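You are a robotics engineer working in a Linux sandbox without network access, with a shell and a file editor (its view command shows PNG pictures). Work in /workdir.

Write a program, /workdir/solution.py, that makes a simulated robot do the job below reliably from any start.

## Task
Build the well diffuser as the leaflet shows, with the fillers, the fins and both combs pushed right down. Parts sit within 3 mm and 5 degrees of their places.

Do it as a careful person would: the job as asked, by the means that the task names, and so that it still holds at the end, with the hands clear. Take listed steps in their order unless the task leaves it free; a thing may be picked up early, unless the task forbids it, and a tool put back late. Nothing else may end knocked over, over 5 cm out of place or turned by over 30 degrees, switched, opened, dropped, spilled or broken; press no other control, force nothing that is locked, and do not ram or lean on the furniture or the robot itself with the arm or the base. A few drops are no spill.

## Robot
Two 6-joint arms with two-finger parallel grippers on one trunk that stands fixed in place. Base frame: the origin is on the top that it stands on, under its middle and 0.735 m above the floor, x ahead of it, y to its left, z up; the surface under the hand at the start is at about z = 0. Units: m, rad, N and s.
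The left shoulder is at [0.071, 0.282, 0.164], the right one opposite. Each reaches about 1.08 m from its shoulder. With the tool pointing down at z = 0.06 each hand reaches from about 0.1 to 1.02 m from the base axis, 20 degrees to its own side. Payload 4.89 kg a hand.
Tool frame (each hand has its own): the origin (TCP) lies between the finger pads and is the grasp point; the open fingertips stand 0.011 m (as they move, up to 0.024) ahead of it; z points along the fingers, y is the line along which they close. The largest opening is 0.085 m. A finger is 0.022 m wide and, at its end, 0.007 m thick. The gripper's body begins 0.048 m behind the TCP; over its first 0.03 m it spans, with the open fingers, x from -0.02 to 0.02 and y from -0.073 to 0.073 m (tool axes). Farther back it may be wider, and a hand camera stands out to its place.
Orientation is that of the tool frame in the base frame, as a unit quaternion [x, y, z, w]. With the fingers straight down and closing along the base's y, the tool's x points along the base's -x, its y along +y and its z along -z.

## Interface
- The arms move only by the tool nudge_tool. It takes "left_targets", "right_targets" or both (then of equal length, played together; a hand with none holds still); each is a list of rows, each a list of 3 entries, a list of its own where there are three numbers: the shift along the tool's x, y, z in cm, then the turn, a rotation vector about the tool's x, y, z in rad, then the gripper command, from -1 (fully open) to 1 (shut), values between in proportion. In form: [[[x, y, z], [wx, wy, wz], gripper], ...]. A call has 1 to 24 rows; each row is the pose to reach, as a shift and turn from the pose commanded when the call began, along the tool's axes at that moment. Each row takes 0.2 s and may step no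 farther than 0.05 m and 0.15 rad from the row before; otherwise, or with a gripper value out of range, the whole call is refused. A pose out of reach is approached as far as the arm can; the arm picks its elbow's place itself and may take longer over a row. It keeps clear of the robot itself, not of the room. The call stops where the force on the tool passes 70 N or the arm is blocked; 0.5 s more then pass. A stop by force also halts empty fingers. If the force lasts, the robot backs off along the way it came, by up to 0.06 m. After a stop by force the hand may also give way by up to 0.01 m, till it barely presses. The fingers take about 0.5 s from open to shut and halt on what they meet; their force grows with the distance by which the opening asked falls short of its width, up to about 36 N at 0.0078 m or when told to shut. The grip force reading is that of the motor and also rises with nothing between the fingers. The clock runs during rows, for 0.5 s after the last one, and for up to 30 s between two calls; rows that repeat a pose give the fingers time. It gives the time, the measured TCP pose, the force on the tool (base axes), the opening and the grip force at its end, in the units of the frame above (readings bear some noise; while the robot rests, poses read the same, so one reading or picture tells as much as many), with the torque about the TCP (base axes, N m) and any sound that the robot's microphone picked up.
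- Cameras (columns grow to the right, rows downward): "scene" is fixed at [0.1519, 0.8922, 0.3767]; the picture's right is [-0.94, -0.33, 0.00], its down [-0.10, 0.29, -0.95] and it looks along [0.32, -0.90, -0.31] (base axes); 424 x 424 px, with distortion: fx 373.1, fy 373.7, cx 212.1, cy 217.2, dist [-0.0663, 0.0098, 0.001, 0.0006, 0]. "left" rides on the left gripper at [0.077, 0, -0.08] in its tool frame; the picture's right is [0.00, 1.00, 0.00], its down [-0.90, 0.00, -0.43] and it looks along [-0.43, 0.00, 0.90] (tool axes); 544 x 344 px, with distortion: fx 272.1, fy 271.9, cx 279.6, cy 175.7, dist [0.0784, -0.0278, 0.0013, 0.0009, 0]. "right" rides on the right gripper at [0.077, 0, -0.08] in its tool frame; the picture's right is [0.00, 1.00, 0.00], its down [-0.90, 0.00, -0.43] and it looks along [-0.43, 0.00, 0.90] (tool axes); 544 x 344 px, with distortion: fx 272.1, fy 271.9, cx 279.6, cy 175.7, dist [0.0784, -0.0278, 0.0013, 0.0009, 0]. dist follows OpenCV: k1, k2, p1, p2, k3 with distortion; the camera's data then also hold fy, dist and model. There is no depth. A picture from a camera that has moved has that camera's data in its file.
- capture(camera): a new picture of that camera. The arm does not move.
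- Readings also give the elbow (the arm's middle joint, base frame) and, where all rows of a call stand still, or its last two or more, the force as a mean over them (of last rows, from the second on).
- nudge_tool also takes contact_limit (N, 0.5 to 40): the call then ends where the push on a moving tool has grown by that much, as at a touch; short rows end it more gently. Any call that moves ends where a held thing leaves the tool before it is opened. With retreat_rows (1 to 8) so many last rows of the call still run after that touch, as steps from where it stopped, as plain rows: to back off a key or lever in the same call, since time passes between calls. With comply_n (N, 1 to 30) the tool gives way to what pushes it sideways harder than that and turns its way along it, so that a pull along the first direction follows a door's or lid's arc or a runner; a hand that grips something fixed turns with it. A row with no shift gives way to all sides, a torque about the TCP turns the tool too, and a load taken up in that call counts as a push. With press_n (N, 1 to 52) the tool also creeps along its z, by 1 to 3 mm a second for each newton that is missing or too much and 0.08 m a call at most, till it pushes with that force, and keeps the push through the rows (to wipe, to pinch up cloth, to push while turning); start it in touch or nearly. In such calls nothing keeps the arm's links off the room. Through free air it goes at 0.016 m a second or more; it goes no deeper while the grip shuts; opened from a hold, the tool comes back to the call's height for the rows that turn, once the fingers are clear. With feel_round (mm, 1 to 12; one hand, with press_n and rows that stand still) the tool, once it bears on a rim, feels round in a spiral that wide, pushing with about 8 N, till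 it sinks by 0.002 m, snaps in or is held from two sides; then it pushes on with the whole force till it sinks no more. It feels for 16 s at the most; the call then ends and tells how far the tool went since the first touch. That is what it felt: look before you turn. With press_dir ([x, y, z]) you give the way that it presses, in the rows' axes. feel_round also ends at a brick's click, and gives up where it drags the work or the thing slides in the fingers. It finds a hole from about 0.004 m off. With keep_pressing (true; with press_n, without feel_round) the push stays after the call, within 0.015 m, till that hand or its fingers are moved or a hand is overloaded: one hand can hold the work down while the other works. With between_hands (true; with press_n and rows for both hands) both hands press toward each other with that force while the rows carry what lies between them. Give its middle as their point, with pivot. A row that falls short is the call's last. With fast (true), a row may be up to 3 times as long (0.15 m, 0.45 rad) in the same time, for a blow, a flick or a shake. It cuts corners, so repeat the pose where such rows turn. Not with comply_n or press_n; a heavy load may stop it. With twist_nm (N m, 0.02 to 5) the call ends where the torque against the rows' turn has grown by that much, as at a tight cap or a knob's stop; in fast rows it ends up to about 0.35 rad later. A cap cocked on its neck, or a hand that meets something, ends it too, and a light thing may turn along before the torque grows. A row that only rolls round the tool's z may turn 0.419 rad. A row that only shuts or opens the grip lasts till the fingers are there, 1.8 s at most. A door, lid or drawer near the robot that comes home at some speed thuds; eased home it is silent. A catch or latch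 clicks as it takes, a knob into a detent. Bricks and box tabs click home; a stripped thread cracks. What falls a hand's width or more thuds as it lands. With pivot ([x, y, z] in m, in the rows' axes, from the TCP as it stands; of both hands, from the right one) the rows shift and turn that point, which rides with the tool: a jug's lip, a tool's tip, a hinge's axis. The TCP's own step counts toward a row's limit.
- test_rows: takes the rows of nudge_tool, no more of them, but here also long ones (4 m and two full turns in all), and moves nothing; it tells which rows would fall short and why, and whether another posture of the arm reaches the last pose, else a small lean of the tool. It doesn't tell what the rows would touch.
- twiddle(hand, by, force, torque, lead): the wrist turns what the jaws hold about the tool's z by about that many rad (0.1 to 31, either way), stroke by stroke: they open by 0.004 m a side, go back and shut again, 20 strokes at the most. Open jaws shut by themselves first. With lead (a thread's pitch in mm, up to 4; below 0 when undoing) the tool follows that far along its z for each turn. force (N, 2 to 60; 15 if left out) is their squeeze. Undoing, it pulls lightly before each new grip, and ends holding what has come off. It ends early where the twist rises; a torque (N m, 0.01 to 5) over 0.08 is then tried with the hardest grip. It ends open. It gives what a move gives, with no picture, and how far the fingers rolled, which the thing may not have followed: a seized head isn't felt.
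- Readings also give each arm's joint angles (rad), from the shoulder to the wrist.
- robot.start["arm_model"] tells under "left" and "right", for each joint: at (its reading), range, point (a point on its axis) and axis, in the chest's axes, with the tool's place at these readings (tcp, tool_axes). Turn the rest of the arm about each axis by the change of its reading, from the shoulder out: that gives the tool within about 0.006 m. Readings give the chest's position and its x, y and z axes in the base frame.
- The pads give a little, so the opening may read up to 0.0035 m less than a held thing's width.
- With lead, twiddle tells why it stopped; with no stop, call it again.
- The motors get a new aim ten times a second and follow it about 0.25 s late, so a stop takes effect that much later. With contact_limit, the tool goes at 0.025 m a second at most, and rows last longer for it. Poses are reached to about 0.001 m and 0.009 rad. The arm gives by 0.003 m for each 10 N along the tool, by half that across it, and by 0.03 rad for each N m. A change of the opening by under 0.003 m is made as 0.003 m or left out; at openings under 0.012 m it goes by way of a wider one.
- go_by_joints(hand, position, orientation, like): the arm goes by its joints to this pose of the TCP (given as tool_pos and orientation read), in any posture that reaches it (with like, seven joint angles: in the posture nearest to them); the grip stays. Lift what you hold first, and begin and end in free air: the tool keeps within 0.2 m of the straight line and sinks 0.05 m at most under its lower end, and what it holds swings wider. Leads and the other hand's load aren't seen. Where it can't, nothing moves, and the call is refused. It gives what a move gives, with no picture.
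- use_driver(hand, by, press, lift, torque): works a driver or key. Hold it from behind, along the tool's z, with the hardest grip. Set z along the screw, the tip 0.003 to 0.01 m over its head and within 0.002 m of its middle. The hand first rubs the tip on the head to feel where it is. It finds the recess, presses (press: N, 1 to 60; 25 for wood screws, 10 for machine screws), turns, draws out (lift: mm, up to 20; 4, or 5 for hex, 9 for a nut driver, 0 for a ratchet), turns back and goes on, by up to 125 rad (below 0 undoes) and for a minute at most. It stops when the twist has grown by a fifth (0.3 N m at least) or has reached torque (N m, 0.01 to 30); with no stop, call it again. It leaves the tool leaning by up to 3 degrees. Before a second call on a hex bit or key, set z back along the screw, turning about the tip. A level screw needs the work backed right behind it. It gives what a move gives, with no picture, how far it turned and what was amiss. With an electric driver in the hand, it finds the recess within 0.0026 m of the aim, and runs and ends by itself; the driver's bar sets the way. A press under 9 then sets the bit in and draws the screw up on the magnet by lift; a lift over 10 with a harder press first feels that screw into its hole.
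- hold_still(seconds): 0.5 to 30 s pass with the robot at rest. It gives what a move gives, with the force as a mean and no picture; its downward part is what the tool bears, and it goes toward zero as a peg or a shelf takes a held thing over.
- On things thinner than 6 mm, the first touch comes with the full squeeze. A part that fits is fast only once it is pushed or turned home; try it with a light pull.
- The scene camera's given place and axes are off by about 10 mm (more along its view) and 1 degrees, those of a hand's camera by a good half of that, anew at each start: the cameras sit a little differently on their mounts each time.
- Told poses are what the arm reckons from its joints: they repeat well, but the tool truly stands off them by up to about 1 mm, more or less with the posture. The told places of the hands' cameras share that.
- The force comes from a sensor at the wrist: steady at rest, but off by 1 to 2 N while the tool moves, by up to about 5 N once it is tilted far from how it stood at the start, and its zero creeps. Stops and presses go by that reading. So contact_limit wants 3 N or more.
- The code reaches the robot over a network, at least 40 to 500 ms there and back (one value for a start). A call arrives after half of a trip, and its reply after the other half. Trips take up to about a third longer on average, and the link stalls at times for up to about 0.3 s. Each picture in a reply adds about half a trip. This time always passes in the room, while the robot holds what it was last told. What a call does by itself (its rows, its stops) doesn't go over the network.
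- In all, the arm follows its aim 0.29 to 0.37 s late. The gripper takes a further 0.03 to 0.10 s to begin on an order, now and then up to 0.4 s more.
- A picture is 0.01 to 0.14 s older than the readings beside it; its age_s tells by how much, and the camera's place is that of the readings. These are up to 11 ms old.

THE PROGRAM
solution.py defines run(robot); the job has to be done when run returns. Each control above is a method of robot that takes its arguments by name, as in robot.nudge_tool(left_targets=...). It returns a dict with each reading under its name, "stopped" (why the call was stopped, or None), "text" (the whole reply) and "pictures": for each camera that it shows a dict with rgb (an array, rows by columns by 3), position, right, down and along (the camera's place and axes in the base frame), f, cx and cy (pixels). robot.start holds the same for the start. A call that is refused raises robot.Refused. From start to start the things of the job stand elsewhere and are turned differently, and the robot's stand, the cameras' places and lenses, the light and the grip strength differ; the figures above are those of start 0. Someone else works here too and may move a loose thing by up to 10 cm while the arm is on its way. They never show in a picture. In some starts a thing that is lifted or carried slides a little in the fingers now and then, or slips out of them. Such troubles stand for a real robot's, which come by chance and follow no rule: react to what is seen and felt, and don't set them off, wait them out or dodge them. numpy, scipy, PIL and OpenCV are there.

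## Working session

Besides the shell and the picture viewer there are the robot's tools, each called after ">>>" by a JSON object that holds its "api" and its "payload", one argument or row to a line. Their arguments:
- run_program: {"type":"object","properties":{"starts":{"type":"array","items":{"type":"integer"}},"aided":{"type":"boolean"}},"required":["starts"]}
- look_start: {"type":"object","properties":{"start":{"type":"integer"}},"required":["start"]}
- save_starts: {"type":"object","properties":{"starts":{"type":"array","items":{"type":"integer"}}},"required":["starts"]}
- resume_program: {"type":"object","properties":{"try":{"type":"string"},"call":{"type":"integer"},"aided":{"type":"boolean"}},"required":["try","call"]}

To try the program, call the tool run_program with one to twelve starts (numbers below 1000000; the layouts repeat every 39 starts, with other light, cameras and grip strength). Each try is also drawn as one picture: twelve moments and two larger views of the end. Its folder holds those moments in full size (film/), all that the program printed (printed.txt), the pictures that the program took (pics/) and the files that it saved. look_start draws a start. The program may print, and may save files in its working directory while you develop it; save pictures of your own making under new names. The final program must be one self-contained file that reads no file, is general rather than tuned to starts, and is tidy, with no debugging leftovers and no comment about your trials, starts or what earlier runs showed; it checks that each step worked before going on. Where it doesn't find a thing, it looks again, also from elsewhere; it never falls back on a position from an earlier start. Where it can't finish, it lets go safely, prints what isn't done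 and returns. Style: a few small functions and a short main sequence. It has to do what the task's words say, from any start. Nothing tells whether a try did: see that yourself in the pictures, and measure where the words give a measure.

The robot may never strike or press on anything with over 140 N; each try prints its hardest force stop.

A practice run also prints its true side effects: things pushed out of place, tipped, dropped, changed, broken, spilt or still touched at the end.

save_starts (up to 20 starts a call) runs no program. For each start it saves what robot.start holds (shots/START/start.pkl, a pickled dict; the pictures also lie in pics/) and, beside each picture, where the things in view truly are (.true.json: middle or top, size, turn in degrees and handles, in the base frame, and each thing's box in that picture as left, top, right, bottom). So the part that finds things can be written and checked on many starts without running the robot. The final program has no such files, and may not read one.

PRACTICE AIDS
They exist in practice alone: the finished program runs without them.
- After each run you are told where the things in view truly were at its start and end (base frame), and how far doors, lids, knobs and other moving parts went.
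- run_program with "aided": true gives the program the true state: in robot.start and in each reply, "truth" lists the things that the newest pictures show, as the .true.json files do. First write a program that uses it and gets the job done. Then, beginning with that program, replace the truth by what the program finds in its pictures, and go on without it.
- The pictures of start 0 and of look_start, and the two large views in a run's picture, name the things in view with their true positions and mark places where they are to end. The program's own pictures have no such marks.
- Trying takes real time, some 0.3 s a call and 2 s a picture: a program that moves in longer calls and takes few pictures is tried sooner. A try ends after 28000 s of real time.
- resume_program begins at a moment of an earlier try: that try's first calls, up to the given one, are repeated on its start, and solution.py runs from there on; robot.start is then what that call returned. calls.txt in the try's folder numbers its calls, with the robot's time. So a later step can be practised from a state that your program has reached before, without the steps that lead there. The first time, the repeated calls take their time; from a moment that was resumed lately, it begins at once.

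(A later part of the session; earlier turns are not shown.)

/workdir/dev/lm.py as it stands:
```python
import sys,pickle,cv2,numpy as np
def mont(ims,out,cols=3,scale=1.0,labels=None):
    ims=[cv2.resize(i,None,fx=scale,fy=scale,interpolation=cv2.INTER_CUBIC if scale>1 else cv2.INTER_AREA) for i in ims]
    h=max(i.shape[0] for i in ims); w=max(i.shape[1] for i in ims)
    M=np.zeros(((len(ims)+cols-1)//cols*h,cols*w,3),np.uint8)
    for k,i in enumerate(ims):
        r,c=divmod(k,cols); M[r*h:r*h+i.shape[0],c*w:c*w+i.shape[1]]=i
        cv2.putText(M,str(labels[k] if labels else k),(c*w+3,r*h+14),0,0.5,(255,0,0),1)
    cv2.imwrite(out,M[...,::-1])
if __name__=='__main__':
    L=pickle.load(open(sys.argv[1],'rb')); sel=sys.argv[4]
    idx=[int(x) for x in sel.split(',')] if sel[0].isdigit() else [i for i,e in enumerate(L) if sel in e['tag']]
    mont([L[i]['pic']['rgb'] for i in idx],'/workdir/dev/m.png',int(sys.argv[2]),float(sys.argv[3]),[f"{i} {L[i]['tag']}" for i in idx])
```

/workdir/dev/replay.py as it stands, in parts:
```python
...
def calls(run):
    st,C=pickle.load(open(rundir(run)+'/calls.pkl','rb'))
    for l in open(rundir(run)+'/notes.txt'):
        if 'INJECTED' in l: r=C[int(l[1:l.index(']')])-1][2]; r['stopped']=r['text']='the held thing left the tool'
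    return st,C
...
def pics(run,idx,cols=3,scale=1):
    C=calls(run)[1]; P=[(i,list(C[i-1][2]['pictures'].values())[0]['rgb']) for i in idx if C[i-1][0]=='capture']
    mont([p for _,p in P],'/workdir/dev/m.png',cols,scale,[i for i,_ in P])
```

>>> {"api": "run_program", "payload": {
  "starts": [119,123,124,125,126,127,128,129,130,131,132,133]
}}

```text
start 119: the program ran to its end; ended at 1184 s after 734 calls; force stops 0; side effects: none; picture: runs/060_start119/film.png
truly, at the start (base frame, m): grooved backboard middle [0.25, 0.112, 0.016], turned -179.0 degrees; low well filler middle [0.132, -0.062, 0.012], turned 156.0 degrees; low well filler middle [0.105, -0.174, 0.012], turned -119.0 degrees; middling well filler middle [0.082, -0.272, 0.018], turned -69.0 degrees; middling well filler middle [0.253, -0.093, 0.018], turned 10.0 degrees; high well filler middle [0.357, -0.216, 0.024], turned -92.0 degrees; plywood fin middle [0.261, 0.452, 0.045], turned -24.0 degrees; plywood fin middle [0.25, 0.426, 0.045], turned -24.0 degrees; plywood fin middle [0.239, 0.401, 0.045], turned -24.0 degrees; plywood fin middle [0.227, 0.375, 0.045], turned -24.0 degrees; plywood fin middle [0.216, 0.35, 0.045], turned -24.0 degrees; plywood fin middle [0.205, 0.324, 0.045], turned -24.0 degrees; plywood fin middle [0.194, 0.298, 0.045], turned -24.0 degrees; plywood fin middle [0.182, 0.273, 0.045], turned -24.0 degrees; walnut comb middle [0.342, -0.321, 0.04], turned -3.0 degrees; walnut comb middle [0.341, -0.357, 0.04], turned -3.0 degrees
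truly, at the end (base frame, m): grooved backboard middle [0.251, 0.113, 0.016], turned -179.0 degrees; low well filler middle [0.148, 0.112, 0.03], turned -179.0 degrees; low well filler middle [0.352, 0.114, 0.03], turned 1.0 degrees; middling well filler middle [0.284, 0.113, 0.036], turned 1.0 degrees; middling well filler middle [0.216, 0.112, 0.036], turned 1.0 degrees; high well filler middle [0.25, 0.113, 0.042], turned 1.0 degrees; plywood fin middle [0.369, 0.114, 0.045], turned 91.0 degrees; plywood fin middle [0.335, 0.114, 0.045], turned 91.0 degrees; plywood fin middle [0.301, 0.114, 0.045], turned 91.0 degrees; plywood fin middle [0.267, 0.113, 0.045], turned 91.0 degrees; plywood fin middle [0.233, 0.113, 0.045], turned 91.0 degrees; plywood fin middle [0.199, 0.112, 0.045], turned 91.0 degrees; plywood fin middle [0.165, 0.112, 0.045], turned 91.0 degrees; plywood fin middle [0.131, 0.111, 0.045], turned -89.0 degrees; walnut comb middle [0.251, 0.059, 0.05], turned 1.0 degrees; walnut comb middle [0.249, 0.167, 0.05], turned -179.0 degrees

start 123: the program ran to its end; ended at 944 s after 615 calls; force stops 0; side effects: none; picture: runs/060_start123/film.png
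truly, at the start (base frame, m): grooved backboard middle [0.311, 0.119, 0.016], turned -162.0 degrees; low well filler middle [0.352, -0.052, 0.012], turned -88.0 degrees; low well filler middle [0.312, -0.153, 0.012], turned -123.0 degrees; middling well filler middle [0.165, -0.131, 0.018], turned -114.0 degrees; middling well filler middle [0.432, -0.134, 0.018], turned -121.0 degrees; high well filler middle [0.57, -0.135, 0.024], turned -109.0 degrees; plywood fin middle [0.28, 0.496, 0.045], turned 25.0 degrees; plywood fin middle [0.292, 0.471, 0.045], turned 25.0 degrees; plywood fin middle [0.304, 0.445, 0.045], turned 25.0 degrees; plywood fin middle [0.315, 0.42, 0.045], turned 25.0 degrees; plywood fin middle [0.327, 0.394, 0.045], turned 25.0 degrees; plywood fin middle [0.339, 0.369, 0.045], turned 25.0 degrees; plywood fin middle [0.35, 0.343, 0.045], turned 25.0 degrees; plywood fin middle [0.362, 0.318, 0.045], turned 25.0 degrees; walnut comb middle [0.347, -0.315, 0.04], turned -23.0 degrees; walnut comb middle [0.333, -0.348, 0.04], turned -23.0 degrees
truly, at the end (base frame, m): grooved backboard middle [0.31, 0.122, 0.016], turned -163.0 degrees; low well filler middle [0.212, 0.092, 0.03], turned 17.0 degrees; low well filler middle [0.408, 0.151, 0.03], turned 17.0 degrees; middling well filler middle [0.343, 0.131, 0.036], turned 17.0 degrees; middling well filler middle [0.278, 0.112, 0.036], turned 17.0 degrees; high well filler middle [0.31, 0.121, 0.042], turned 17.0 degrees; plywood fin middle [0.424, 0.156, 0.045], turned -73.0 degrees; plywood fin middle [0.392, 0.146, 0.045], turned -73.0 degrees; plywood fin middle [0.359, 0.137, 0.045], turned -73.0 degrees; plywood fin middle [0.326, 0.127, 0.045], turned -73.0 degrees; plywood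 fin middle [0.294, 0.117, 0.045], turned -73.0 degrees; plywood fin middle [0.261, 0.107, 0.045], turned -73.0 degrees; plywood fin middle [0.229, 0.097, 0.045], turned -73.0 degrees; plywood fin middle [0.196, 0.087, 0.045], turned -73.0 degrees; walnut comb middle [0.325, 0.07, 0.05], turned 17.0 degrees; walnut comb middle [0.295, 0.174, 0.05], turned 17.0 degrees

start 124: the program ran to its end; ended at 966 s after 688 calls; force stops 0; side effects: none; picture: runs/060_start124/film.png
truly, at the start (base frame, m): grooved backboard middle [0.291, -0.005, 0.016], turned 94.0 degrees; low well filler middle [0.134, -0.13, 0.012], turned -73.0 degrees; low well filler middle [0.226, -0.256, 0.012], turned -105.0 degrees; middling well filler middle [0.257, -0.333, 0.018], turned 91.0 degrees; middling well filler middle [0.475, -0.303, 0.018], turned 176.0 degrees; high well filler middle [0.365, -0.231, 0.024], turned -82.0 degrees; plywood fin middle [0.3, 0.429, 0.045], turned -6.0 degrees; plywood fin middle [0.297, 0.401, 0.045], turned -6.0 degrees; plywood fin middle [0.295, 0.374, 0.045], turned -6.0 degrees; plywood fin middle [0.292, 0.346, 0.045], turned -6.0 degrees; plywood fin middle [0.289, 0.318, 0.045], turned -6.0 degrees; plywood fin middle [0.287, 0.29, 0.045], turned -6.0 degrees; plywood fin middle [0.284, 0.262, 0.045], turned -6.0 degrees; plywood fin middle [0.281, 0.234, 0.045], turned -6.0 degrees; walnut comb middle [0.368, -0.425, 0.04], turned -21.0 degrees; walnut comb middle [0.355, -0.458, 0.04], turned -21.0 degrees
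truly, at the end (base frame, m): grooved backboard middle [0.291, -0.006, 0.016], turned 92.0 degrees; low well filler middle [0.296, -0.108, 0.03], turned -88.0 degrees; low well filler middle [0.287, 0.096, 0.03], turned -88.0 degrees; middling well filler middle [0.293, -0.04, 0.036], turned -88.0 degrees; middling well filler middle [0.29, 0.028, 0.036], turned 92.0 degrees; high well filler middle [0.291, -0.007, 0.042], turned -88.0 degrees; plywood fin middle [0.286, 0.112, 0.045], turned 2.0 degrees; plywood fin middle [0.288, 0.079, 0.045], turned 2.0 degrees; plywood fin middle [0.289, 0.045, 0.045], turned 2.0 degrees; plywood fin middle [0.29, 0.011, 0.045], turned 2.0 degrees; plywood fin middle [0.292, -0.023, 0.045], turned 2.0 degrees; plywood fin middle [0.293, -0.057, 0.045], turned 2.0 degrees; plywood fin middle [0.295, -0.091, 0.045], turned 2.0 degrees; plywood fin middle [0.296, -0.125, 0.045], turned 2.0 degrees; walnut comb middle [0.345, -0.004, 0.05], turned 92.0 degrees; walnut comb middle [0.237, -0.008, 0.05], turned 92.0 degrees

start 125: the program ran to its end; ended at 856 s after 669 calls; force stops 0; side effects: none; picture: runs/060_start125/film.png
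truly, at the start (base frame, m): grooved backboard middle [0.296, 0.033, 0.016], turned 171.0 degrees; low well filler middle [0.131, -0.131, 0.012], turned 106.0 degrees; low well filler middle [0.265, -0.212, 0.012], turned -128.0 degrees; middling well filler middle [0.113, -0.287, 0.018], turned -102.0 degrees; middling well filler middle [0.406, -0.141, 0.018], turned 133.0 degrees; high well filler middle [0.402, -0.286, 0.024], turned -108.0 degrees; plywood fin middle [0.32, 0.413, 0.045], turned -14.0 degrees; plywood fin middle [0.313, 0.386, 0.045], turned -14.0 degrees; plywood fin middle [0.307, 0.358, 0.045], turned -14.0 degrees; plywood fin middle [0.3, 0.331, 0.045], turned -14.0 degrees; plywood fin middle [0.294, 0.304, 0.045], turned -14.0 degrees; plywood fin middle [0.287, 0.277, 0.045], turned -14.0 degrees; plywood fin middle [0.281, 0.249, 0.045], turned -14.0 degrees; plywood fin middle [0.274, 0.222, 0.045], turned -14.0 degrees; walnut comb middle [0.324, -0.378, 0.04], turned 3.0 degrees; walnut comb middle [0.326, -0.414, 0.04], turned 3.0 degrees
truly, at the end (base frame, m): grooved backboard middle [0.296, 0.034, 0.016], turned 171.0 degrees; low well filler middle [0.397, 0.018, 0.03], turned 171.0 degrees; low well filler middle [0.195, 0.049, 0.03], turned -9.0 degrees; middling well filler middle [0.263, 0.038, 0.036], turned 171.0 degrees; middling well filler middle [0.33, 0.028, 0.036], turned 171.0 degrees; high well filler middle [0.297, 0.033, 0.042], turned -9.0 degrees; plywood fin middle [0.178, 0.052, 0.045], turned -99.0 degrees; plywood fin middle [0.212, 0.047, 0.045], turned -99.0 degrees; plywood fin middle [0.246, 0.042, 0.045], turned -99.0 degrees; plywood fin middle [0.279, 0.037, 0.045], turned -99.0 degrees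; plywood fin middle [0.313, 0.031, 0.045], turned -99.0 degrees; plywood fin middle [0.347, 0.026, 0.045], turned -99.0 degrees; plywood fin middle [0.38, 0.021, 0.045], turned -99.0 degrees; plywood fin middle [0.414, 0.016, 0.045], turned -99.0 degrees; walnut comb middle [0.304, 0.087, 0.05], turned 171.0 degrees; walnut comb middle [0.288, -0.019, 0.05], turned 171.0 degrees

start 126: the program ran to its end; ended at 1161 s after 677 calls; force stops 0; side effects: none; picture: runs/060_start126/film.png
truly, at the start (base frame, m): grooved backboard middle [0.333, -0.001, 0.016], turned -86.0 degrees; low well filler middle [0.147, -0.047, 0.012], turned -60.0 degrees; low well filler middle [0.185, -0.193, 0.012], turned -93.0 degrees; middling well filler middle [0.21, -0.321, 0.018], turned -85.0 degrees; middling well filler middle [0.355, -0.21, 0.018], turned -101.0 degrees; high well filler middle [0.397, -0.285, 0.024], turned -80.0 degrees; plywood fin middle [0.389, 0.403, 0.045], turned 19.0 degrees; plywood fin middle [0.398, 0.377, 0.045], turned 19.0 degrees; plywood fin middle [0.408, 0.351, 0.045], turned 19.0 degrees; plywood fin middle [0.417, 0.324, 0.045], turned 19.0 degrees; plywood fin middle [0.426, 0.298, 0.045], turned 19.0 degrees; plywood fin middle [0.436, 0.271, 0.045], turned 19.0 degrees; plywood fin middle [0.445, 0.245, 0.045], turned 19.0 degrees; plywood fin middle [0.454, 0.219, 0.045], turned 19.0 degrees; walnut comb middle [0.304, -0.419, 0.04], turned 25.0 degrees; walnut comb middle [0.319, -0.452, 0.04], turned 25.0 degrees
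truly, at the end (base frame, m): grooved backboard middle [0.328, -0.001, 0.016], turned -86.0 degrees; low well filler middle [0.336, -0.102, 0.03], turned -86.0 degrees; low well filler middle [0.322, 0.101, 0.03], turned -86.0 degrees; middling well filler middle [0.326, 0.033, 0.036], turned -86.0 degrees; middling well filler middle [0.331, -0.035, 0.036], turned -86.0 degrees; high well filler middle [0.329, -0.001, 0.042], turned -86.0 degrees; plywood fin middle [0.32, 0.118, 0.045], turned 4.0 degrees; plywood fin middle [0.323, 0.084, 0.045], turned 4.0 degrees; plywood fin middle [0.325, 0.05, 0.045], turned 4.0 degrees; plywood fin middle [0.327, 0.016, 0.045], turned 4.0 degrees; plywood fin middle [0.33, -0.018, 0.045], turned 4.0 degrees; plywood fin middle [0.332, -0.052, 0.045], turned 4.0 degrees; plywood fin middle [0.335, -0.086, 0.045], turned 4.0 degrees; plywood fin middle [0.337, -0.12, 0.045], turned 4.0 degrees; walnut comb middle [0.382, 0.003, 0.05], turned -86.0 degrees; walnut comb middle [0.274, -0.004, 0.05], turned -86.0 degrees

start 127: the program ran to its end; ended at 1066 s after 664 calls; force stops 0; side effects: none; picture: runs/060_start127/film.png
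truly, at the start (base frame, m): grooved backboard middle [0.307, -0.15, 0.016], turned 176.0 degrees; low well filler middle [0.234, -0.349, 0.012], turned -91.0 degrees; low well filler middle [0.275, -0.398, 0.012], turned -85.0 degrees; middling well filler middle [0.229, -0.476, 0.018], turned -68.0 degrees; middling well filler middle [0.262, -0.287, 0.018], turned 84.0 degrees; high well filler middle [0.458, -0.47, 0.024], turned 105.0 degrees; plywood fin middle [0.402, 0.252, 0.045], turned 10.0 degrees; plywood fin middle [0.407, 0.224, 0.045], turned 10.0 degrees; plywood fin middle [0.412, 0.197, 0.045], turned 10.0 degrees; plywood fin middle [0.417, 0.169, 0.045], turned 10.0 degrees; plywood fin middle [0.421, 0.142, 0.045], turned 10.0 degrees; plywood fin middle [0.426, 0.114, 0.045], turned 10.0 degrees; plywood fin middle [0.431, 0.087, 0.045], turned 10.0 degrees; plywood fin middle [0.436, 0.059, 0.045], turned 10.0 degrees; walnut comb middle [0.204, -0.572, 0.04], turned 18.0 degrees; walnut comb middle [0.215, -0.606, 0.04], turned 18.0 degrees
truly, at the end (base frame, m): grooved backboard middle [0.306, -0.148, 0.016], turned 176.0 degrees; low well filler middle [0.408, -0.155, 0.03], turned -4.0 degrees; low well filler middle [0.204, -0.141, 0.03], turned -4.0 degrees; middling well filler middle [0.272, -0.145, 0.036], turned -4.0 degrees; middling well filler middle [0.339, -0.15, 0.036], turned 176.0 degrees; high well filler middle [0.306, -0.148, 0.042], turned -4.0 degrees; plywood fin middle [0.187, -0.14, 0.045], turned -94.0 degrees; plywood fin middle [0.221, -0.142, 0.045], turned -94.0 degrees; plywood fin middle [0.254, -0.144, 0.045], turned -94.0 degrees; plywood fin middle [0.288, -0.147, 0.045], turned -94.0 degrees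; plywood fin middle [0.322, -0.149, 0.045], turned -94.0 degrees; plywood fin middle [0.356, -0.151, 0.045], turned -94.0 degrees; plywood fin middle [0.39, -0.153, 0.045], turned -94.0 degrees; plywood fin middle [0.424, -0.155, 0.045], turned -94.0 degrees; walnut comb middle [0.309, -0.094, 0.05], turned 176.0 degrees; walnut comb middle [0.302, -0.202, 0.05], turned 176.0 degrees

start 128: the program ran to its end; ended at 1004 s after 664 calls; force stops 0; side effects: none; picture: runs/060_start128/film.png
truly, at the start (base frame, m): grooved backboard middle [0.262, -0.06, 0.016], turned -121.0 degrees; low well filler middle [0.059, -0.115, 0.012], turned 60.0 degrees; middling well filler middle [0.219, -0.395, 0.018], turned -122.0 degrees; middling well filler middle [0.385, -0.281, 0.018], turned -108.0 degrees; high well filler middle [0.402, -0.358, 0.024], turned -102.0 degrees; plywood fin middle [0.308, 0.338, 0.045], turned 22.0 degrees; plywood fin middle [0.318, 0.312, 0.045], turned 22.0 degrees; plywood fin middle [0.329, 0.286, 0.045], turned 22.0 degrees; plywood fin middle [0.339, 0.261, 0.045], turned 22.0 degrees; plywood fin middle [0.35, 0.235, 0.045], turned 22.0 degrees; plywood fin middle [0.36, 0.209, 0.045], turned 22.0 degrees; plywood fin middle [0.371, 0.183, 0.045], turned 22.0 degrees; plywood fin middle [0.381, 0.157, 0.045], turned 22.0 degrees; walnut comb middle [0.301, -0.484, 0.04], turned 2.0 degrees; walnut comb middle [0.303, -0.52, 0.04], turned 2.0 degrees; leaflet middle [0.596, -0.194, 0.133], turned -95.0 degrees
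truly, at the end (base frame, m): grooved backboard middle [0.258, -0.057, 0.016], turned -121.0 degrees; low well filler middle [0.205, -0.145, 0.03], turned -121.0 degrees; low well filler middle [0.311, 0.03, 0.03], turned -121.0 degrees; middling well filler middle [0.275, -0.029, 0.036], turned -121.0 degrees; middling well filler middle [0.24, -0.087, 0.036], turned -121.0 degrees; high well filler middle [0.258, -0.058, 0.042], turned -121.0 degrees; plywood fin middle [0.319, 0.044, 0.045], turned -31.0 degrees; plywood fin middle [0.302, 0.015, 0.045], turned -31.0 degrees; plywood fin middle [0.284, -0.014, 0.045], turned -31.0 degrees; plywood fin middle [0.266, -0.043, 0.045], turned -31.0 degrees; plywood fin middle [0.249, -0.072, 0.045], turned -31.0 degrees; plywood fin middle [0.231, -0.101, 0.045], turned -31.0 degrees; plywood fin middle [0.213, -0.131, 0.045], turned -31.0 degrees; plywood fin middle [0.196, -0.16, 0.045], turned -31.0 degrees; walnut comb middle [0.304, -0.086, 0.05], turned -121.0 degrees; walnut comb middle [0.211, -0.03, 0.05], turned -121.0 degrees

start 129: the program ran to its end; ended at 846 s after 633 calls; force stops 0; side effects: none; picture: runs/060_start129/film.png
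truly, at the start (base frame, m): grooved backboard middle [0.319, 0.018, 0.016], turned -170.0 degrees; low well filler middle [0.216, -0.146, 0.012], turned -85.0 degrees; low well filler middle [0.276, -0.206, 0.012], turned -76.0 degrees; middling well filler middle [0.213, -0.283, 0.018], turned -113.0 degrees; middling well filler middle [0.417, -0.126, 0.018], turned -77.0 degrees; high well filler middle [0.419, -0.242, 0.024], turned 72.0 degrees; plywood fin middle [0.344, 0.384, 0.045], turned 4.0 degrees; plywood fin middle [0.346, 0.356, 0.045], turned 4.0 degrees; plywood fin middle [0.348, 0.329, 0.045], turned 4.0 degrees; plywood fin middle [0.35, 0.301, 0.045], turned 4.0 degrees; plywood fin middle [0.352, 0.273, 0.045], turned 4.0 degrees; plywood fin middle [0.354, 0.245, 0.045], turned 4.0 degrees; plywood fin middle [0.356, 0.217, 0.045], turned 4.0 degrees; plywood fin middle [0.358, 0.189, 0.045], turned 4.0 degrees; walnut comb middle [0.411, -0.38, 0.04], turned -34.0 degrees; walnut comb middle [0.391, -0.41, 0.04], turned -34.0 degrees
truly, at the end (base frame, m): grooved backboard middle [0.319, 0.021, 0.016], turned -170.0 degrees; low well filler middle [0.218, 0.003, 0.03], turned 10.0 degrees; low well filler middle [0.419, 0.038, 0.03], turned 10.0 degrees; middling well filler middle [0.352, 0.027, 0.036], turned 10.0 degrees; middling well filler middle [0.285, 0.015, 0.036], turned 10.0 degrees; high well filler middle [0.319, 0.021, 0.042], turned -170.0 degrees; plywood fin middle [0.436, 0.042, 0.045], turned -80.0 degrees; plywood fin middle [0.402, 0.036, 0.045], turned -80.0 degrees; plywood fin middle [0.369, 0.03, 0.045], turned -80.0 degrees; plywood fin middle [0.335, 0.024, 0.045], turned -80.0 degrees; plywood fin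 middle [0.302, 0.018, 0.045], turned -80.0 degrees; plywood fin middle [0.268, 0.013, 0.045], turned -80.0 degrees; plywood fin middle [0.235, 0.007, 0.045], turned -80.0 degrees; plywood fin middle [0.202, 0.001, 0.045], turned -80.0 degrees; walnut comb middle [0.328, -0.032, 0.05], turned 10.0 degrees; walnut comb middle [0.31, 0.074, 0.05], turned 10.0 degrees

start 130: the program ran to its end; ended at 937 s after 682 calls; force stops 0; side effects: none; picture: runs/060_start130/film.png
truly, at the start (base frame, m): grooved backboard middle [0.346, 0.043, 0.016], turned -180.0 degrees; low well filler middle [0.281, -0.075, 0.012], turned -95.0 degrees; low well filler middle [0.289, -0.204, 0.012], turned -107.0 degrees; middling well filler middle [0.166, -0.187, 0.018], turned -119.0 degrees; middling well filler middle [0.413, -0.096, 0.018], turned -93.0 degrees; high well filler middle [0.408, -0.203, 0.024], turned -119.0 degrees; plywood fin middle [0.388, 0.506, 0.045], turned 14.0 degrees; plywood fin middle [0.395, 0.478, 0.045], turned 14.0 degrees; plywood fin middle [0.402, 0.451, 0.045], turned 14.0 degrees; plywood fin middle [0.408, 0.424, 0.045], turned 14.0 degrees; plywood fin middle [0.415, 0.397, 0.045], turned 14.0 degrees; plywood fin middle [0.422, 0.37, 0.045], turned 14.0 degrees; plywood fin middle [0.429, 0.343, 0.045], turned 14.0 degrees; plywood fin middle [0.435, 0.315, 0.045], turned 14.0 degrees; walnut comb middle [0.333, -0.296, 0.04], turned -2.0 degrees; walnut comb middle [0.332, -0.332, 0.04], turned -2.0 degrees
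truly, at the end (base frame, m): grooved backboard middle [0.345, 0.05, 0.016], turned 179.0 degrees; low well filler middle [0.244, 0.052, 0.03], turned -1.0 degrees; low well filler middle [0.447, 0.049, 0.03], turned 179.0 degrees; middling well filler middle [0.38, 0.05, 0.036], turned -1.0 degrees; middling well filler middle [0.312, 0.051, 0.036], turned -1.0 degrees; high well filler middle [0.346, 0.051, 0.042], turned -1.0 degrees; plywood fin middle [0.465, 0.049, 0.045], turned -91.0 degrees; plywood fin middle [0.431, 0.05, 0.045], turned -91.0 degrees; plywood fin middle [0.396, 0.05, 0.045], turned -91.0 degrees; plywood fin middle [0.362, 0.051, 0.045], turned -91.0 degrees; plywood fin middle [0.328, 0.051, 0.045], turned -91.0 degrees; plywood fin middle [0.295, 0.051, 0.045], turned -91.0 degrees; plywood fin middle [0.261, 0.052, 0.045], turned -91.0 degrees; plywood fin middle [0.227, 0.052, 0.045], turned -91.0 degrees; walnut comb middle [0.345, -0.004, 0.05], turned -1.0 degrees; walnut comb middle [0.346, 0.104, 0.05], turned 179.0 degrees

start 131: the program ran to its end; ended at 1067 s after 644 calls; force stops 0; side effects: none; picture: runs/060_start131/film.png
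truly, at the start (base frame, m): grooved backboard middle [0.426, 0.036, 0.016], turned -92.0 degrees; middling well filler middle [0.148, -0.249, 0.018], turned -85.0 degrees; middling well filler middle [0.467, -0.17, 0.018], turned -105.0 degrees; high well filler middle [0.431, -0.258, 0.024], turned -121.0 degrees; plywood fin middle [0.473, 0.404, 0.045], turned -30.0 degrees; plywood fin middle [0.459, 0.379, 0.045], turned -30.0 degrees; plywood fin middle [0.445, 0.355, 0.045], turned -30.0 degrees; plywood fin middle [0.431, 0.331, 0.045], turned -30.0 degrees; plywood fin middle [0.417, 0.306, 0.045], turned -30.0 degrees; plywood fin middle [0.404, 0.282, 0.045], turned -30.0 degrees; plywood fin middle [0.39, 0.258, 0.045], turned -30.0 degrees; plywood fin middle [0.376, 0.234, 0.045], turned -30.0 degrees; walnut comb middle [0.38, -0.382, 0.04], turned -17.0 degrees; walnut comb middle [0.369, -0.416, 0.04], turned -17.0 degrees; leaflet middle [0.659, -0.023, 0.133], turned -95.0 degrees; slotted fin holder middle [0.424, 0.319, 0.013], turned -120.0 degrees
truly, at the end (base frame, m): grooved backboard middle [0.422, 0.036, 0.016], turned -93.0 degrees; low well filler middle [0.427, 0.137, 0.03], turned -93.0 degrees; low well filler middle [0.417, -0.066, 0.03], turned -93.0 degrees; middling well filler middle [0.424, 0.069, 0.036], turned -93.0 degrees; middling well filler middle [0.42, 0.002, 0.036], turned -93.0 degrees; high well filler middle [0.422, 0.035, 0.042], turned -93.0 degrees; plywood fin middle [0.428, 0.154, 0.045], turned -3.0 degrees; plywood fin middle [0.427, 0.12, 0.045], turned -3.0 degrees; plywood fin middle [0.425, 0.087, 0.045], turned -3.0 degrees; plywood fin middle [0.423, 0.053, 0.045], turned -3.0 degrees;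 plywood fin middle [0.421, 0.019, 0.045], turned -3.0 degrees; plywood fin middle [0.419, -0.015, 0.045], turned -3.0 degrees; plywood fin middle [0.418, -0.049, 0.045], turned -3.0 degrees; plywood fin middle [0.416, -0.083, 0.045], turned -3.0 degrees; walnut comb middle [0.476, 0.033, 0.05], turned 87.0 degrees; walnut comb middle [0.368, 0.039, 0.05], turned 87.0 degrees

start 132: the program ran to its end; ended at 923 s after 667 calls; force stops 0; side effects: none; picture: runs/060_start132/film.png
truly, at the start (base frame, m): grooved backboard middle [0.257, 0.029, 0.016], turned 161.0 degrees; low well filler middle [0.159, -0.159, 0.012], turned -117.0 degrees; low well filler middle [0.168, -0.247, 0.012], turned -84.0 degrees; middling well filler middle [0.396, -0.155, 0.018], turned -109.0 degrees; high well filler middle [0.424, -0.279, 0.024], turned -84.0 degrees; plywood fin middle [0.29, 0.388, 0.045], turned 12.0 degrees; plywood fin middle [0.296, 0.361, 0.045], turned 12.0 degrees; plywood fin middle [0.301, 0.333, 0.045], turned 12.0 degrees; plywood fin middle [0.307, 0.306, 0.045], turned 12.0 degrees; plywood fin middle [0.313, 0.278, 0.045], turned 12.0 degrees; plywood fin middle [0.318, 0.251, 0.045], turned 12.0 degrees; plywood fin middle [0.324, 0.224, 0.045], turned 12.0 degrees; plywood fin middle [0.33, 0.196, 0.045], turned 12.0 degrees; walnut comb middle [0.387, -0.419, 0.04], turned -14.0 degrees; walnut comb middle [0.378, -0.454, 0.04], turned -14.0 degrees; leaflet middle [0.575, 0.042, 0.133], turned -93.0 degrees
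truly, at the end (base frame, m): grooved backboard middle [0.254, 0.029, 0.016], turned 162.0 degrees; low well filler middle [0.351, -0.004, 0.03], turned -18.0 degrees; low well filler middle [0.158, 0.061, 0.03], turned -19.0 degrees; middling well filler middle [0.222, 0.039, 0.036], turned 161.0 degrees; middling well filler middle [0.287, 0.018, 0.036], turned -18.0 degrees; high well filler middle [0.255, 0.029, 0.042], turned -19.0 degrees; plywood fin middle [0.118, 0.075, 0.023], turned -109.0 degrees; plywood fin middle [0.175, 0.055, 0.045], turned 72.0 degrees; plywood fin middle [0.206, 0.045, 0.045], turned -109.0 degrees; plywood fin middle [0.238, 0.034, 0.045], turned -109.0 degrees; plywood fin middle [0.27, 0.023, 0.045], turned -108.0 degrees; plywood fin middle [0.305, 0.012, 0.045], turned -108.0 degrees; plywood fin middle [0.335, 0.002, 0.045], turned -108.0 degrees; plywood fin middle [0.369, -0.009, 0.045], turned -108.0 degrees; walnut comb middle [0.282, 0.135, 0.003], turned -19.0 degrees; maple sample middle [0.289, -0.794, 0.008], turned -102.0 degrees
Not finished: the board does not stay in sight. Still to go in: comb, comb

start 133: the program ran to its end; ended at 982 s after 632 calls; force stops 0; side effects: none; picture: runs/060_start133/film.png
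truly, at the start (base frame, m): grooved backboard middle [0.369, 0.117, 0.016], turned 156.0 degrees; low well filler middle [0.362, -0.059, 0.012], turned -69.0 degrees; low well filler middle [0.288, -0.156, 0.012], turned -101.0 degrees; middling well filler middle [0.155, -0.167, 0.018], turned -78.0 degrees; middling well filler middle [0.412, -0.151, 0.018], turned -72.0 degrees; high well filler middle [0.543, -0.202, 0.024], turned -73.0 degrees; plywood fin middle [0.369, 0.529, 0.045], turned -12.0 degrees; plywood fin middle [0.363, 0.502, 0.045], turned -12.0 degrees; plywood fin middle [0.357, 0.474, 0.045], turned -12.0 degrees; plywood fin middle [0.351, 0.447, 0.045], turned -12.0 degrees; plywood fin middle [0.345, 0.419, 0.045], turned -12.0 degrees; plywood fin middle [0.34, 0.392, 0.045], turned -12.0 degrees; plywood fin middle [0.334, 0.365, 0.045], turned -12.0 degrees; plywood fin middle [0.328, 0.337, 0.045], turned -12.0 degrees; walnut comb middle [0.294, -0.313, 0.04], turned -20.0 degrees; walnut comb middle [0.282, -0.347, 0.04], turned -20.0 degrees
truly, at the end (base frame, m): grooved backboard middle [0.371, 0.121, 0.016], turned 156.0 degrees; low well filler middle [0.464, 0.08, 0.03], turned -24.0 degrees; low well filler middle [0.278, 0.162, 0.03], turned -24.0 degrees; middling well filler middle [0.34, 0.134, 0.036], turned -24.0 degrees; middling well filler middle [0.402, 0.107, 0.036], turned -24.0 degrees; high well filler middle [0.372, 0.121, 0.042], turned -24.0 degrees; plywood fin middle [0.262, 0.169, 0.045], turned -114.0 degrees; plywood fin middle [0.294, 0.155, 0.045], turned -114.0 degrees; plywood fin middle [0.325, 0.142, 0.045], turned -114.0 degrees; plywood fin middle [0.356, 0.128, 0.045], turned -114.0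 degrees; plywood fin middle [0.387, 0.115, 0.045], turned -114.0 degrees; plywood fin middle [0.418, 0.101, 0.045], turned -114.0 degrees; plywood fin middle [0.449, 0.087, 0.045], turned -114.0 degrees; plywood fin middle [0.48, 0.074, 0.045], turned -114.0 degrees; walnut comb middle [0.393, 0.171, 0.05], turned 156.0 degrees; walnut comb middle [0.349, 0.072, 0.05], turned -24.0 degrees
```

```bash
cd /workdir && python3 dev/g.py 060; awk -F'[][]' '$2>=540' runs/060_start132/notes.txt | sed 's/  */ /g' | cut -c1-170 | grep -v 'stray?'; grep seated runs/060_start132/notes.txt
```

```text
060_start119 takes 17 ends>=0.59 seat [0.81 1.2  1.4  0.74 0.92] board>=0.76 inhand  arms rrrlrllllllllllrr 
060_start123 takes 15 ends>=0.67 seat [1.09 1.5  1.6  0.81 0.87] board>=0.67 inhand  arms rrrrrllllllllrr 
060_start124 takes 17 ends>=0.68 seat [1.75 0.91 1.7  0.81 0.91] board>=0.68 inhand  arms rrrrrrlllllllllrr 
     [135] felt False off [ 1.2 -2.8 -2.4] [3. 2.6 2.4]
     [200] felt False off [ 0.4 -0.1 -1.4] [-0.8 0.2 2.7]
     [392] TEXT stopped in row 3 (left hand): the held thing left the tool; the commanded pose is now the measured one
     [392] DROPPED fin [0.276 0.347 0.117]
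     [418] stray 0.919 [0.29 0.344 0.045] [-0.001 -0.065 0.998]
060_start125 takes 15 ends>=0.66 seat [1.88 1.5  1.7  0.79 0.88] board>=0.76 inhand  arms rrrlrllllllllrr 
060_start126 takes 16 ends>=0.54 seat [1.49 2.1  1.2  0.74 0.9 ] board>=0.74 inhand  arms rrrrrlllllllllrr 
     [169] felt False off [0.6 0.8 5.5] [-2.3 -1.9 1.2]
     [495] TEXT stopped in row 5 (left hand): the held thing left the tool; the commanded pose is now the measured one
     [495] DROPPED fin [0.367 0.357 0.196]
     [521] stray 0.817 [0.389 0.405 0.045] [-0. -0.044 0.999]
060_start127 takes 16 ends>=0.59 seat [1.65 1.3  1.1  0.77 0.91] board>=0.73 inhand  arms rrrrrrllllllllrr 
060_start128 takes 16 ends>=0.53 seat [1.05 0.86 1.   0.83 0.88] board>=0.70 inhand  arms rrrrrrllllllllrr 
060_start129 takes 15 ends>=0.66 seat [1.66 1.3  0.83 0.8  0.92] board>=0.68 inhand  arms rrrrrllllllllrr 
060_start130 takes 17 ends>=0.65 seat [1.77 1.8  1.3  0.77 0.88] board>=0.72 inhand  arms rrrrrrrllllllllrr 
     [172] TEXT stopped in row 3 (right hand): the held thing left the tool; the commanded pose is now the measured one
     [172] DROPPED high filler [ 0.407 -0.204 0.085]
     [198] stray 1.15 [ 0.406 -0.203 0.024] [-0. 0. 1.]
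     [653] felt False off [-1.4 -0.1 -1.2] [ 0.6 -3.1 1.6]
060_start131 takes 15 ends>=0.69 seat [1.85 1.1  1.4  0.78 0.91] board>=0.69 inhand  arms rrrrrllllllllrr 
060_start132 takes 15 ends>=0.67 seat [1.16 1.   2.   0.84 0.85] board>=0.56 inhand  arms rrrlrlllllllllr Not finished: the board does not stay in sight. Still to go in: comb, comb
     [448] fed False left 9.3
     [627] felt False off [-0.1 0.6 27.9] [ 3. -1.1 4. ]
     [641] felt False off [ 4.4 -2.7 30.6] [-0.1 0.5 1.7]
060_start133 takes 15 ends>=0.62 seat [1.27 1.4  1.2  0.78 0.9 ] board>=0.78 inhand  arms rrrrrllllllllrl 
[545] sighting fin 0.815 1 [0.288 0.388]
[551] == fin left at [0.288 0.388 0.045] grip 0 [0.014 0. 0.041] 1.22e-16
[559] part fin 0.787 0.686 [0.1 0.1 2.8] [ 1.5 -0.3] -0.283
[559] ends 0.829
[562] pinch True [-0.231 0.281 -0.43 ] [0. 0.9 1. ]
[563] gripped 0.0041
[568] board 0.811 outline 0 [-0.094 0.039] 0.405
[571] push 12 -> [0. 0.9 0.3] [-0.2 0.4 1.1]
[571] rested [ 1.2 -0. 0.7] [ 2.3 -0.9 -2.2] [0. 0.9 0.3]
[572] board 0.773 outline 1 [0.204 0.042] 2.35
[580] lowered True off [-0.435 -0.55 -0.476] [-0.5 1.7 1.2]
[582] push 11 -> [-0.7 0.9 1.4] [-0.5 1.3 0.2]
[582] pushed False off [ 0.065 0.35 -0.876] [-0.7 0.9 1.4]
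[587] leans []
[587] board 0.755 outline 1 [-0.275 0.538] 0.31
[592] seated -0.918 [0.244 0.941] fin 0.839 0.822
[592] ends 0.757
[597] == comb right at [ 0.386 -0.423 0.04 ] grip 0 [ 0.068 -0. 0.036] -1.22e-16
[605] part comb 0.686 0.93 [0.1 0.1 1. ] [ 0.6 -3.5] 8.57
[605] ends 0.779
[608] pinch True [0.787 0.408 0.556] [-0.2 0.5 0.5]
[609] gripped 0.0059
[614] board 0.835 outline 5 [ 1.2 -1.2] 5.48
[617] push 1.6 -> [1.4 3.3 1.3] [ 0. 0. -0.1]
[617] rested [-4.7 -0.1 3.2] [-4.2 6.9 -6.9] [1.4 3.3 1.3]
[620] board 0.802 outline 5 [0.5 1.3] 8.7
[625] lowered True off [-0.1 0.5 28.7] [0.3 0.4 1.2]
[627] push 8.3 -> [ 3. -1.1 4. ] [-0.4 0.1 0.2]
[627] felt False off [-0.1 0.6 27.9] [ 3. -1.1 4. ]
[629] board 0.709 outline 2 [1.6 0.3] -1.58
[633] push 12 -> [1.2 1. 3.1] [-0.6 -0.4 0.1]
[633] rested [-1. 0.3 -3.9] [-1.4 4.6 10.4] [1.2 1. 3.1]
[636] board 0.714 outline 2 [ 0.011 -0.035] 3.51
[639] lowered True off [-0. -0.4 39.6] [1. 0.3 1.2]
[641] push 2 -> [-0.1 0.5 1.7] [0. 0.1 0. ]
[641] felt False off [ 4.4 -2.7 30.6] [-0.1 0.5 1.7]
[643] board 0.596 outline 33 [0.558 0.717] -2.23
[645] board 0.606 outline 34 [0.464 0.914] 1.45
[648] board 0.595 outline 33 [0.28 0.648] -2.42
[650] board 0.609 outline 34 [0.535 0.819] 0.842
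[653] board 0.557 outline 34 [0.07 0.819] -2.99
[655] board 0.622 outline 34 [0.495 0.864] 1.37
[658] board 0.569 outline 36 [0.4 1. ] -3.04
[660] board 0.622 outline 33 [0.588 0.831] 0.769
[253]   seated 0.968 [-1.   0.7] fin 0.727 0.788
[296]   seated 1.16 [-0.5  1. ] fin 0.673 0.812
[335]   seated -0.837 [0.537 0.543] fin 0.657 0.847
[375]   seated -1.04 [-0.634  0.205] fin 0.661 0.852
[417]   seated 0.436 [-0.9  2. ] fin 0.665 0.838
[472]   seated -0.0996 [-0.1  1.4] fin 0.777 0.823
[525]   seated -0.491 [ 0.884 -0.797] fin 0.764 0.751
[592]   seated -0.918 [0.244 0.941] fin 0.839 0.822
```

View /workdir/runs/060_start132/film.png

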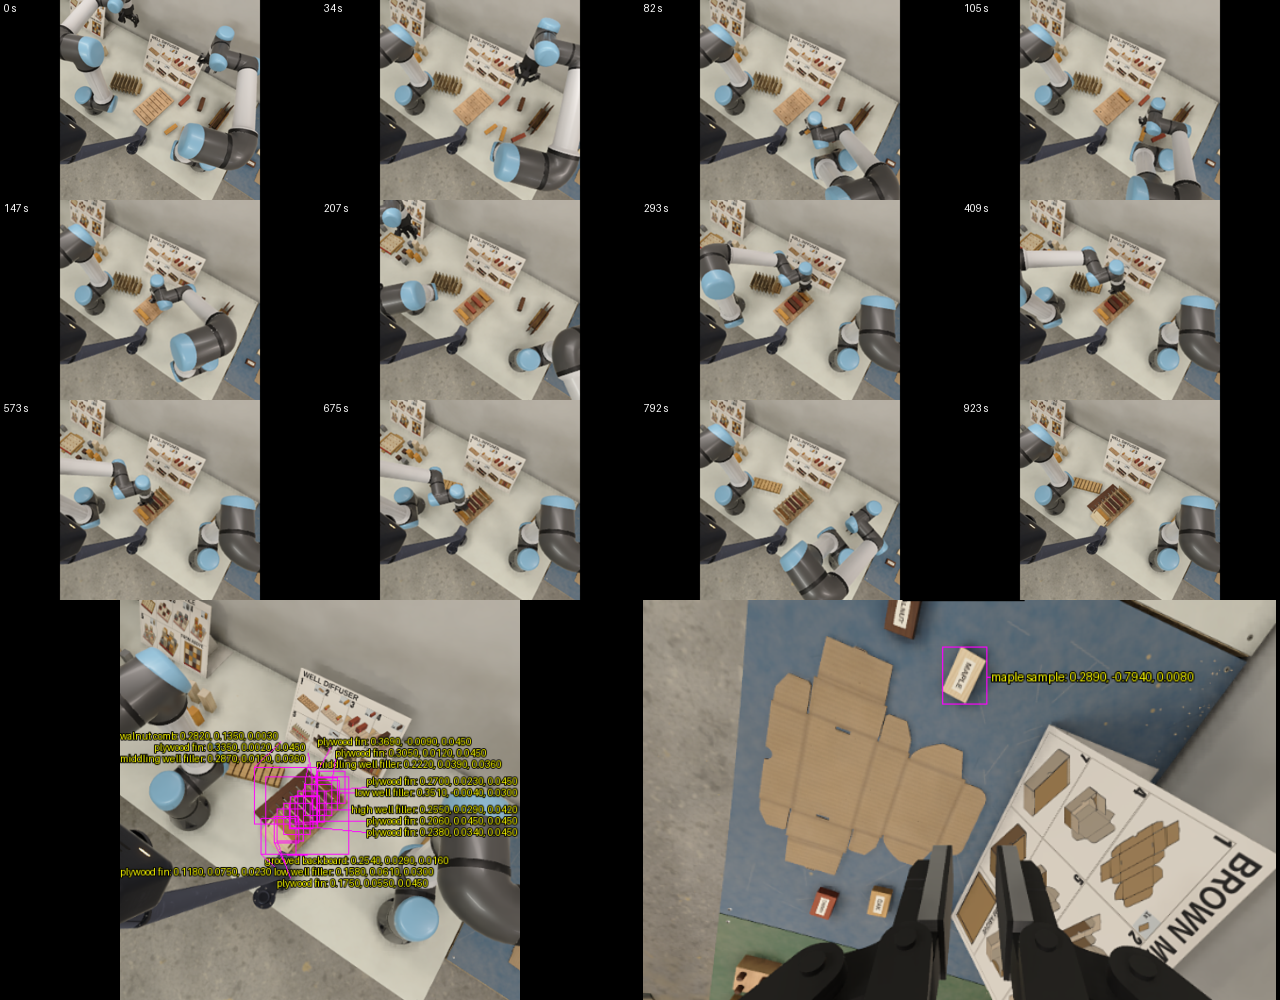

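```bash
cd /workdir/dev && python3 -c "
from replay import *
pics('060_start132',range(598,646),3,1.0)
C=calls('060_start132')[1]
for i in range(606,643): 
    n,k,r=C[i-1]
    if n=='nudge_tool': print(i,{a:b for a,b in k.items() if 'targets' not in a and a!='press_dir'},r['right_tool_pos'],r['right_orientation'],r['right_ft_force'],r['right_torque'],r['right_grip_width'],(r['stopped'] or '')[:110])
"
```

```text
606 {} [0.3185, -0.4016, 0.1052] [0.124, 0.992, 0.0, -0.002] [0.3, 0.1, 0.7] [-0.02, 0.02, 0.01] 0.0159 
607 {} [0.3199, -0.4018, 0.1063] [0.124, 0.992, 0.0, -0.002] [0.2, 0.5, 0.4] [-0.08, 0.01, 0.02] 0.0159 
608 {'contact_limit': 7} [0.3198, -0.4012, 0.0759] [0.124, 0.992, 0.0, -0.002] [-0.2, 0.5, 0.5] [-0.09, -0.03, 0.02] 0.0159 
609 {} [0.3202, -0.4018, 0.0762] [0.124, 0.992, 0.0, -0.002] [0.5, 0.4, 0.3] [-0.1, 0.07, 0.0] 0.0059 
610 {} [0.3197, -0.4016, 0.1014] [0.124, 0.992, 0.0, -0.003] [0.6, 0.5, -1.1] [-0.06, 0.11, 0.01] 0.0059 
613 {} [0.2128, 0.1202, 0.1806] [0.164, 0.986, 0.0, -0.007] [-0.1, 0.6, 0.1] [-0.09, -0.01, 0.02] 0.0059 
615 {'contact_limit': 6} [0.2122, 0.123, 0.1026] [0.161, 0.987, 0.004, -0.007] [1.5, 2.7, 0.5] [-0.06, 0.09, -0.02] 0.0059 stopped in row 24 (right hand): the force on the tool changed by as much as was asked; the commanded pose now 
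616 {'press_n': 12} [0.2118, 0.1227, 0.0893] [0.162, 0.987, 0.003, -0.005] [1.3, 3.3, 1.6] [-0.03, 0.06, -0.01] 0.0059 
617 {} [0.2118, 0.1227, 0.0892] [0.162, 0.987, 0.003, -0.005] [1.4, 3.3, 1.3] [-0.02, 0.08, -0.02] 0.0059 
619 {} [0.2056, 0.1048, 0.1829] [0.165, 0.986, -0.002, -0.003] [0.6, 1.0, -0.4] [-0.13, 0.12, 0.0] 0.0059 
621 {} [0.2043, 0.1035, 0.1585] [0.161, 0.987, -0.002, -0.004] [0.6, 0.8, -0.1] [-0.11, 0.1, 0.01] 0.0059 
622 {} [0.2038, 0.104, 0.1583] [0.161, 0.987, 0.002, -0.007] [0.3, 0.5, -0.1] [-0.07, 0.05, 0.01] 0.0059 
623 {} [0.2047, 0.1045, 0.1592] [0.161, 0.987, 0.002, -0.007] [0.0, 0.8, -0.3] [-0.12, 0.0, 0.02] 0.0059 
624 {} [0.2048, 0.1045, 0.158] [0.161, 0.987, 0.002, -0.007] [0.1, 0.6, -0.1] [-0.09, 0.02, 0.01] 0.0059 
625 {'contact_limit': 7} [0.2046, 0.1048, 0.1177] [0.162, 0.987, 0.001, -0.004] [0.3, 0.4, 1.2] [-0.11, 0.04, 0.01] 0.0059 stopped in row 23 (right hand): the force on the tool changed by as much as was asked; the commanded pose now 
626 {'press_n': 10, 'feel_round': 4} [0.205, 0.1048, 0.1167] [0.159, 0.987, -0.003, -0.005] [2.6, -1.7, 8.3] [-0.19, -0.08, -0.18] 0.0059 
627 {} [0.2046, 0.1049, 0.1169] [0.164, 0.987, -0.003, -0.003] [3.0, -1.1, 4.0] [-0.14, 0.02, 0.02] 0.0059 
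628 {} [0.2101, 0.1229, 0.1823] [0.168, 0.986, 0.0, -0.009] [0.2, 0.4, -0.8] [-0.06, 0.04, 0.01] 0.0059 
630 {'contact_limit': 6} [0.2086, 0.1234, 0.0938] [0.168, 0.986, 0.0, -0.009] [0.5, 0.3, 0.0] [-0.05, 0.07, 0.03] 0.0059 
631 {'contact_limit': 6} [0.2087, 0.1236, 0.0858] [0.168, 0.986, 0.001, -0.009] [0.4, 0.9, 0.0] [-0.11, 0.07, 0.03] 0.0059 
632 {'press_n': 12} [0.2088, 0.1239, 0.085] [0.167, 0.986, 0.002, -0.008] [1.8, -0.6, 12.3] [-0.18, 0.13, 0.03] 0.0059 
633 {} [0.2082, 0.1235, 0.0851] [0.167, 0.986, 0.002, -0.008] [1.2, 1.0, 3.1] [-0.14, -0.18, 0.01] 0.0059 
635 {} [0.2013, 0.105, 0.1783] [0.163, 0.987, -0.001, -0.007] [0.7, 1.0, -0.3] [-0.13, 0.13, 0.0] 0.0059 
637 {} [0.2005, 0.1048, 0.1536] [0.159, 0.987, 0.0, -0.008] [0.4, 1.0, -0.3] [-0.12, 0.08, 0.02] 0.0059 
638 {} [0.2018, 0.1043, 0.154] [0.158, 0.987, 0.0, -0.008] [0.7, 1.1, -0.3] [-0.18, 0.12, 0.02] 0.0059 
639 {'contact_limit': 7} [0.2017, 0.1044, 0.1246] [0.159, 0.987, 0.0, -0.01] [1.0, 0.3, 1.2] [-0.03, 0.11, 0.01] 0.0059 stopped in row 18 (right hand): the force on the tool changed by as much as was asked; the commanded pose now 
640 {'press_n': 10, 'feel_round': 4} [0.2061, 0.102, 0.1156] [0.157, 0.988, 0.002, 0.004] [0.0, 0.8, 2.0] [-0.11, 0.1, 0.01] 0.0059 stopped in row 6 (right hand): it sank and bears again, or is held from two sides; the commanded pose is now t
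641 {} [0.2061, 0.1021, 0.1156] [0.158, 0.987, 0.002, 0.004] [-0.1, 0.5, 1.7] [-0.11, 0.1, 0.01] 0.0059 
642 {} [0.2079, 0.1232, 0.1789] [0.162, 0.987, 0.002, -0.006] [0.6, 0.4, -0.5] [-0.05, 0.09, 0.01] 0.0059 
```

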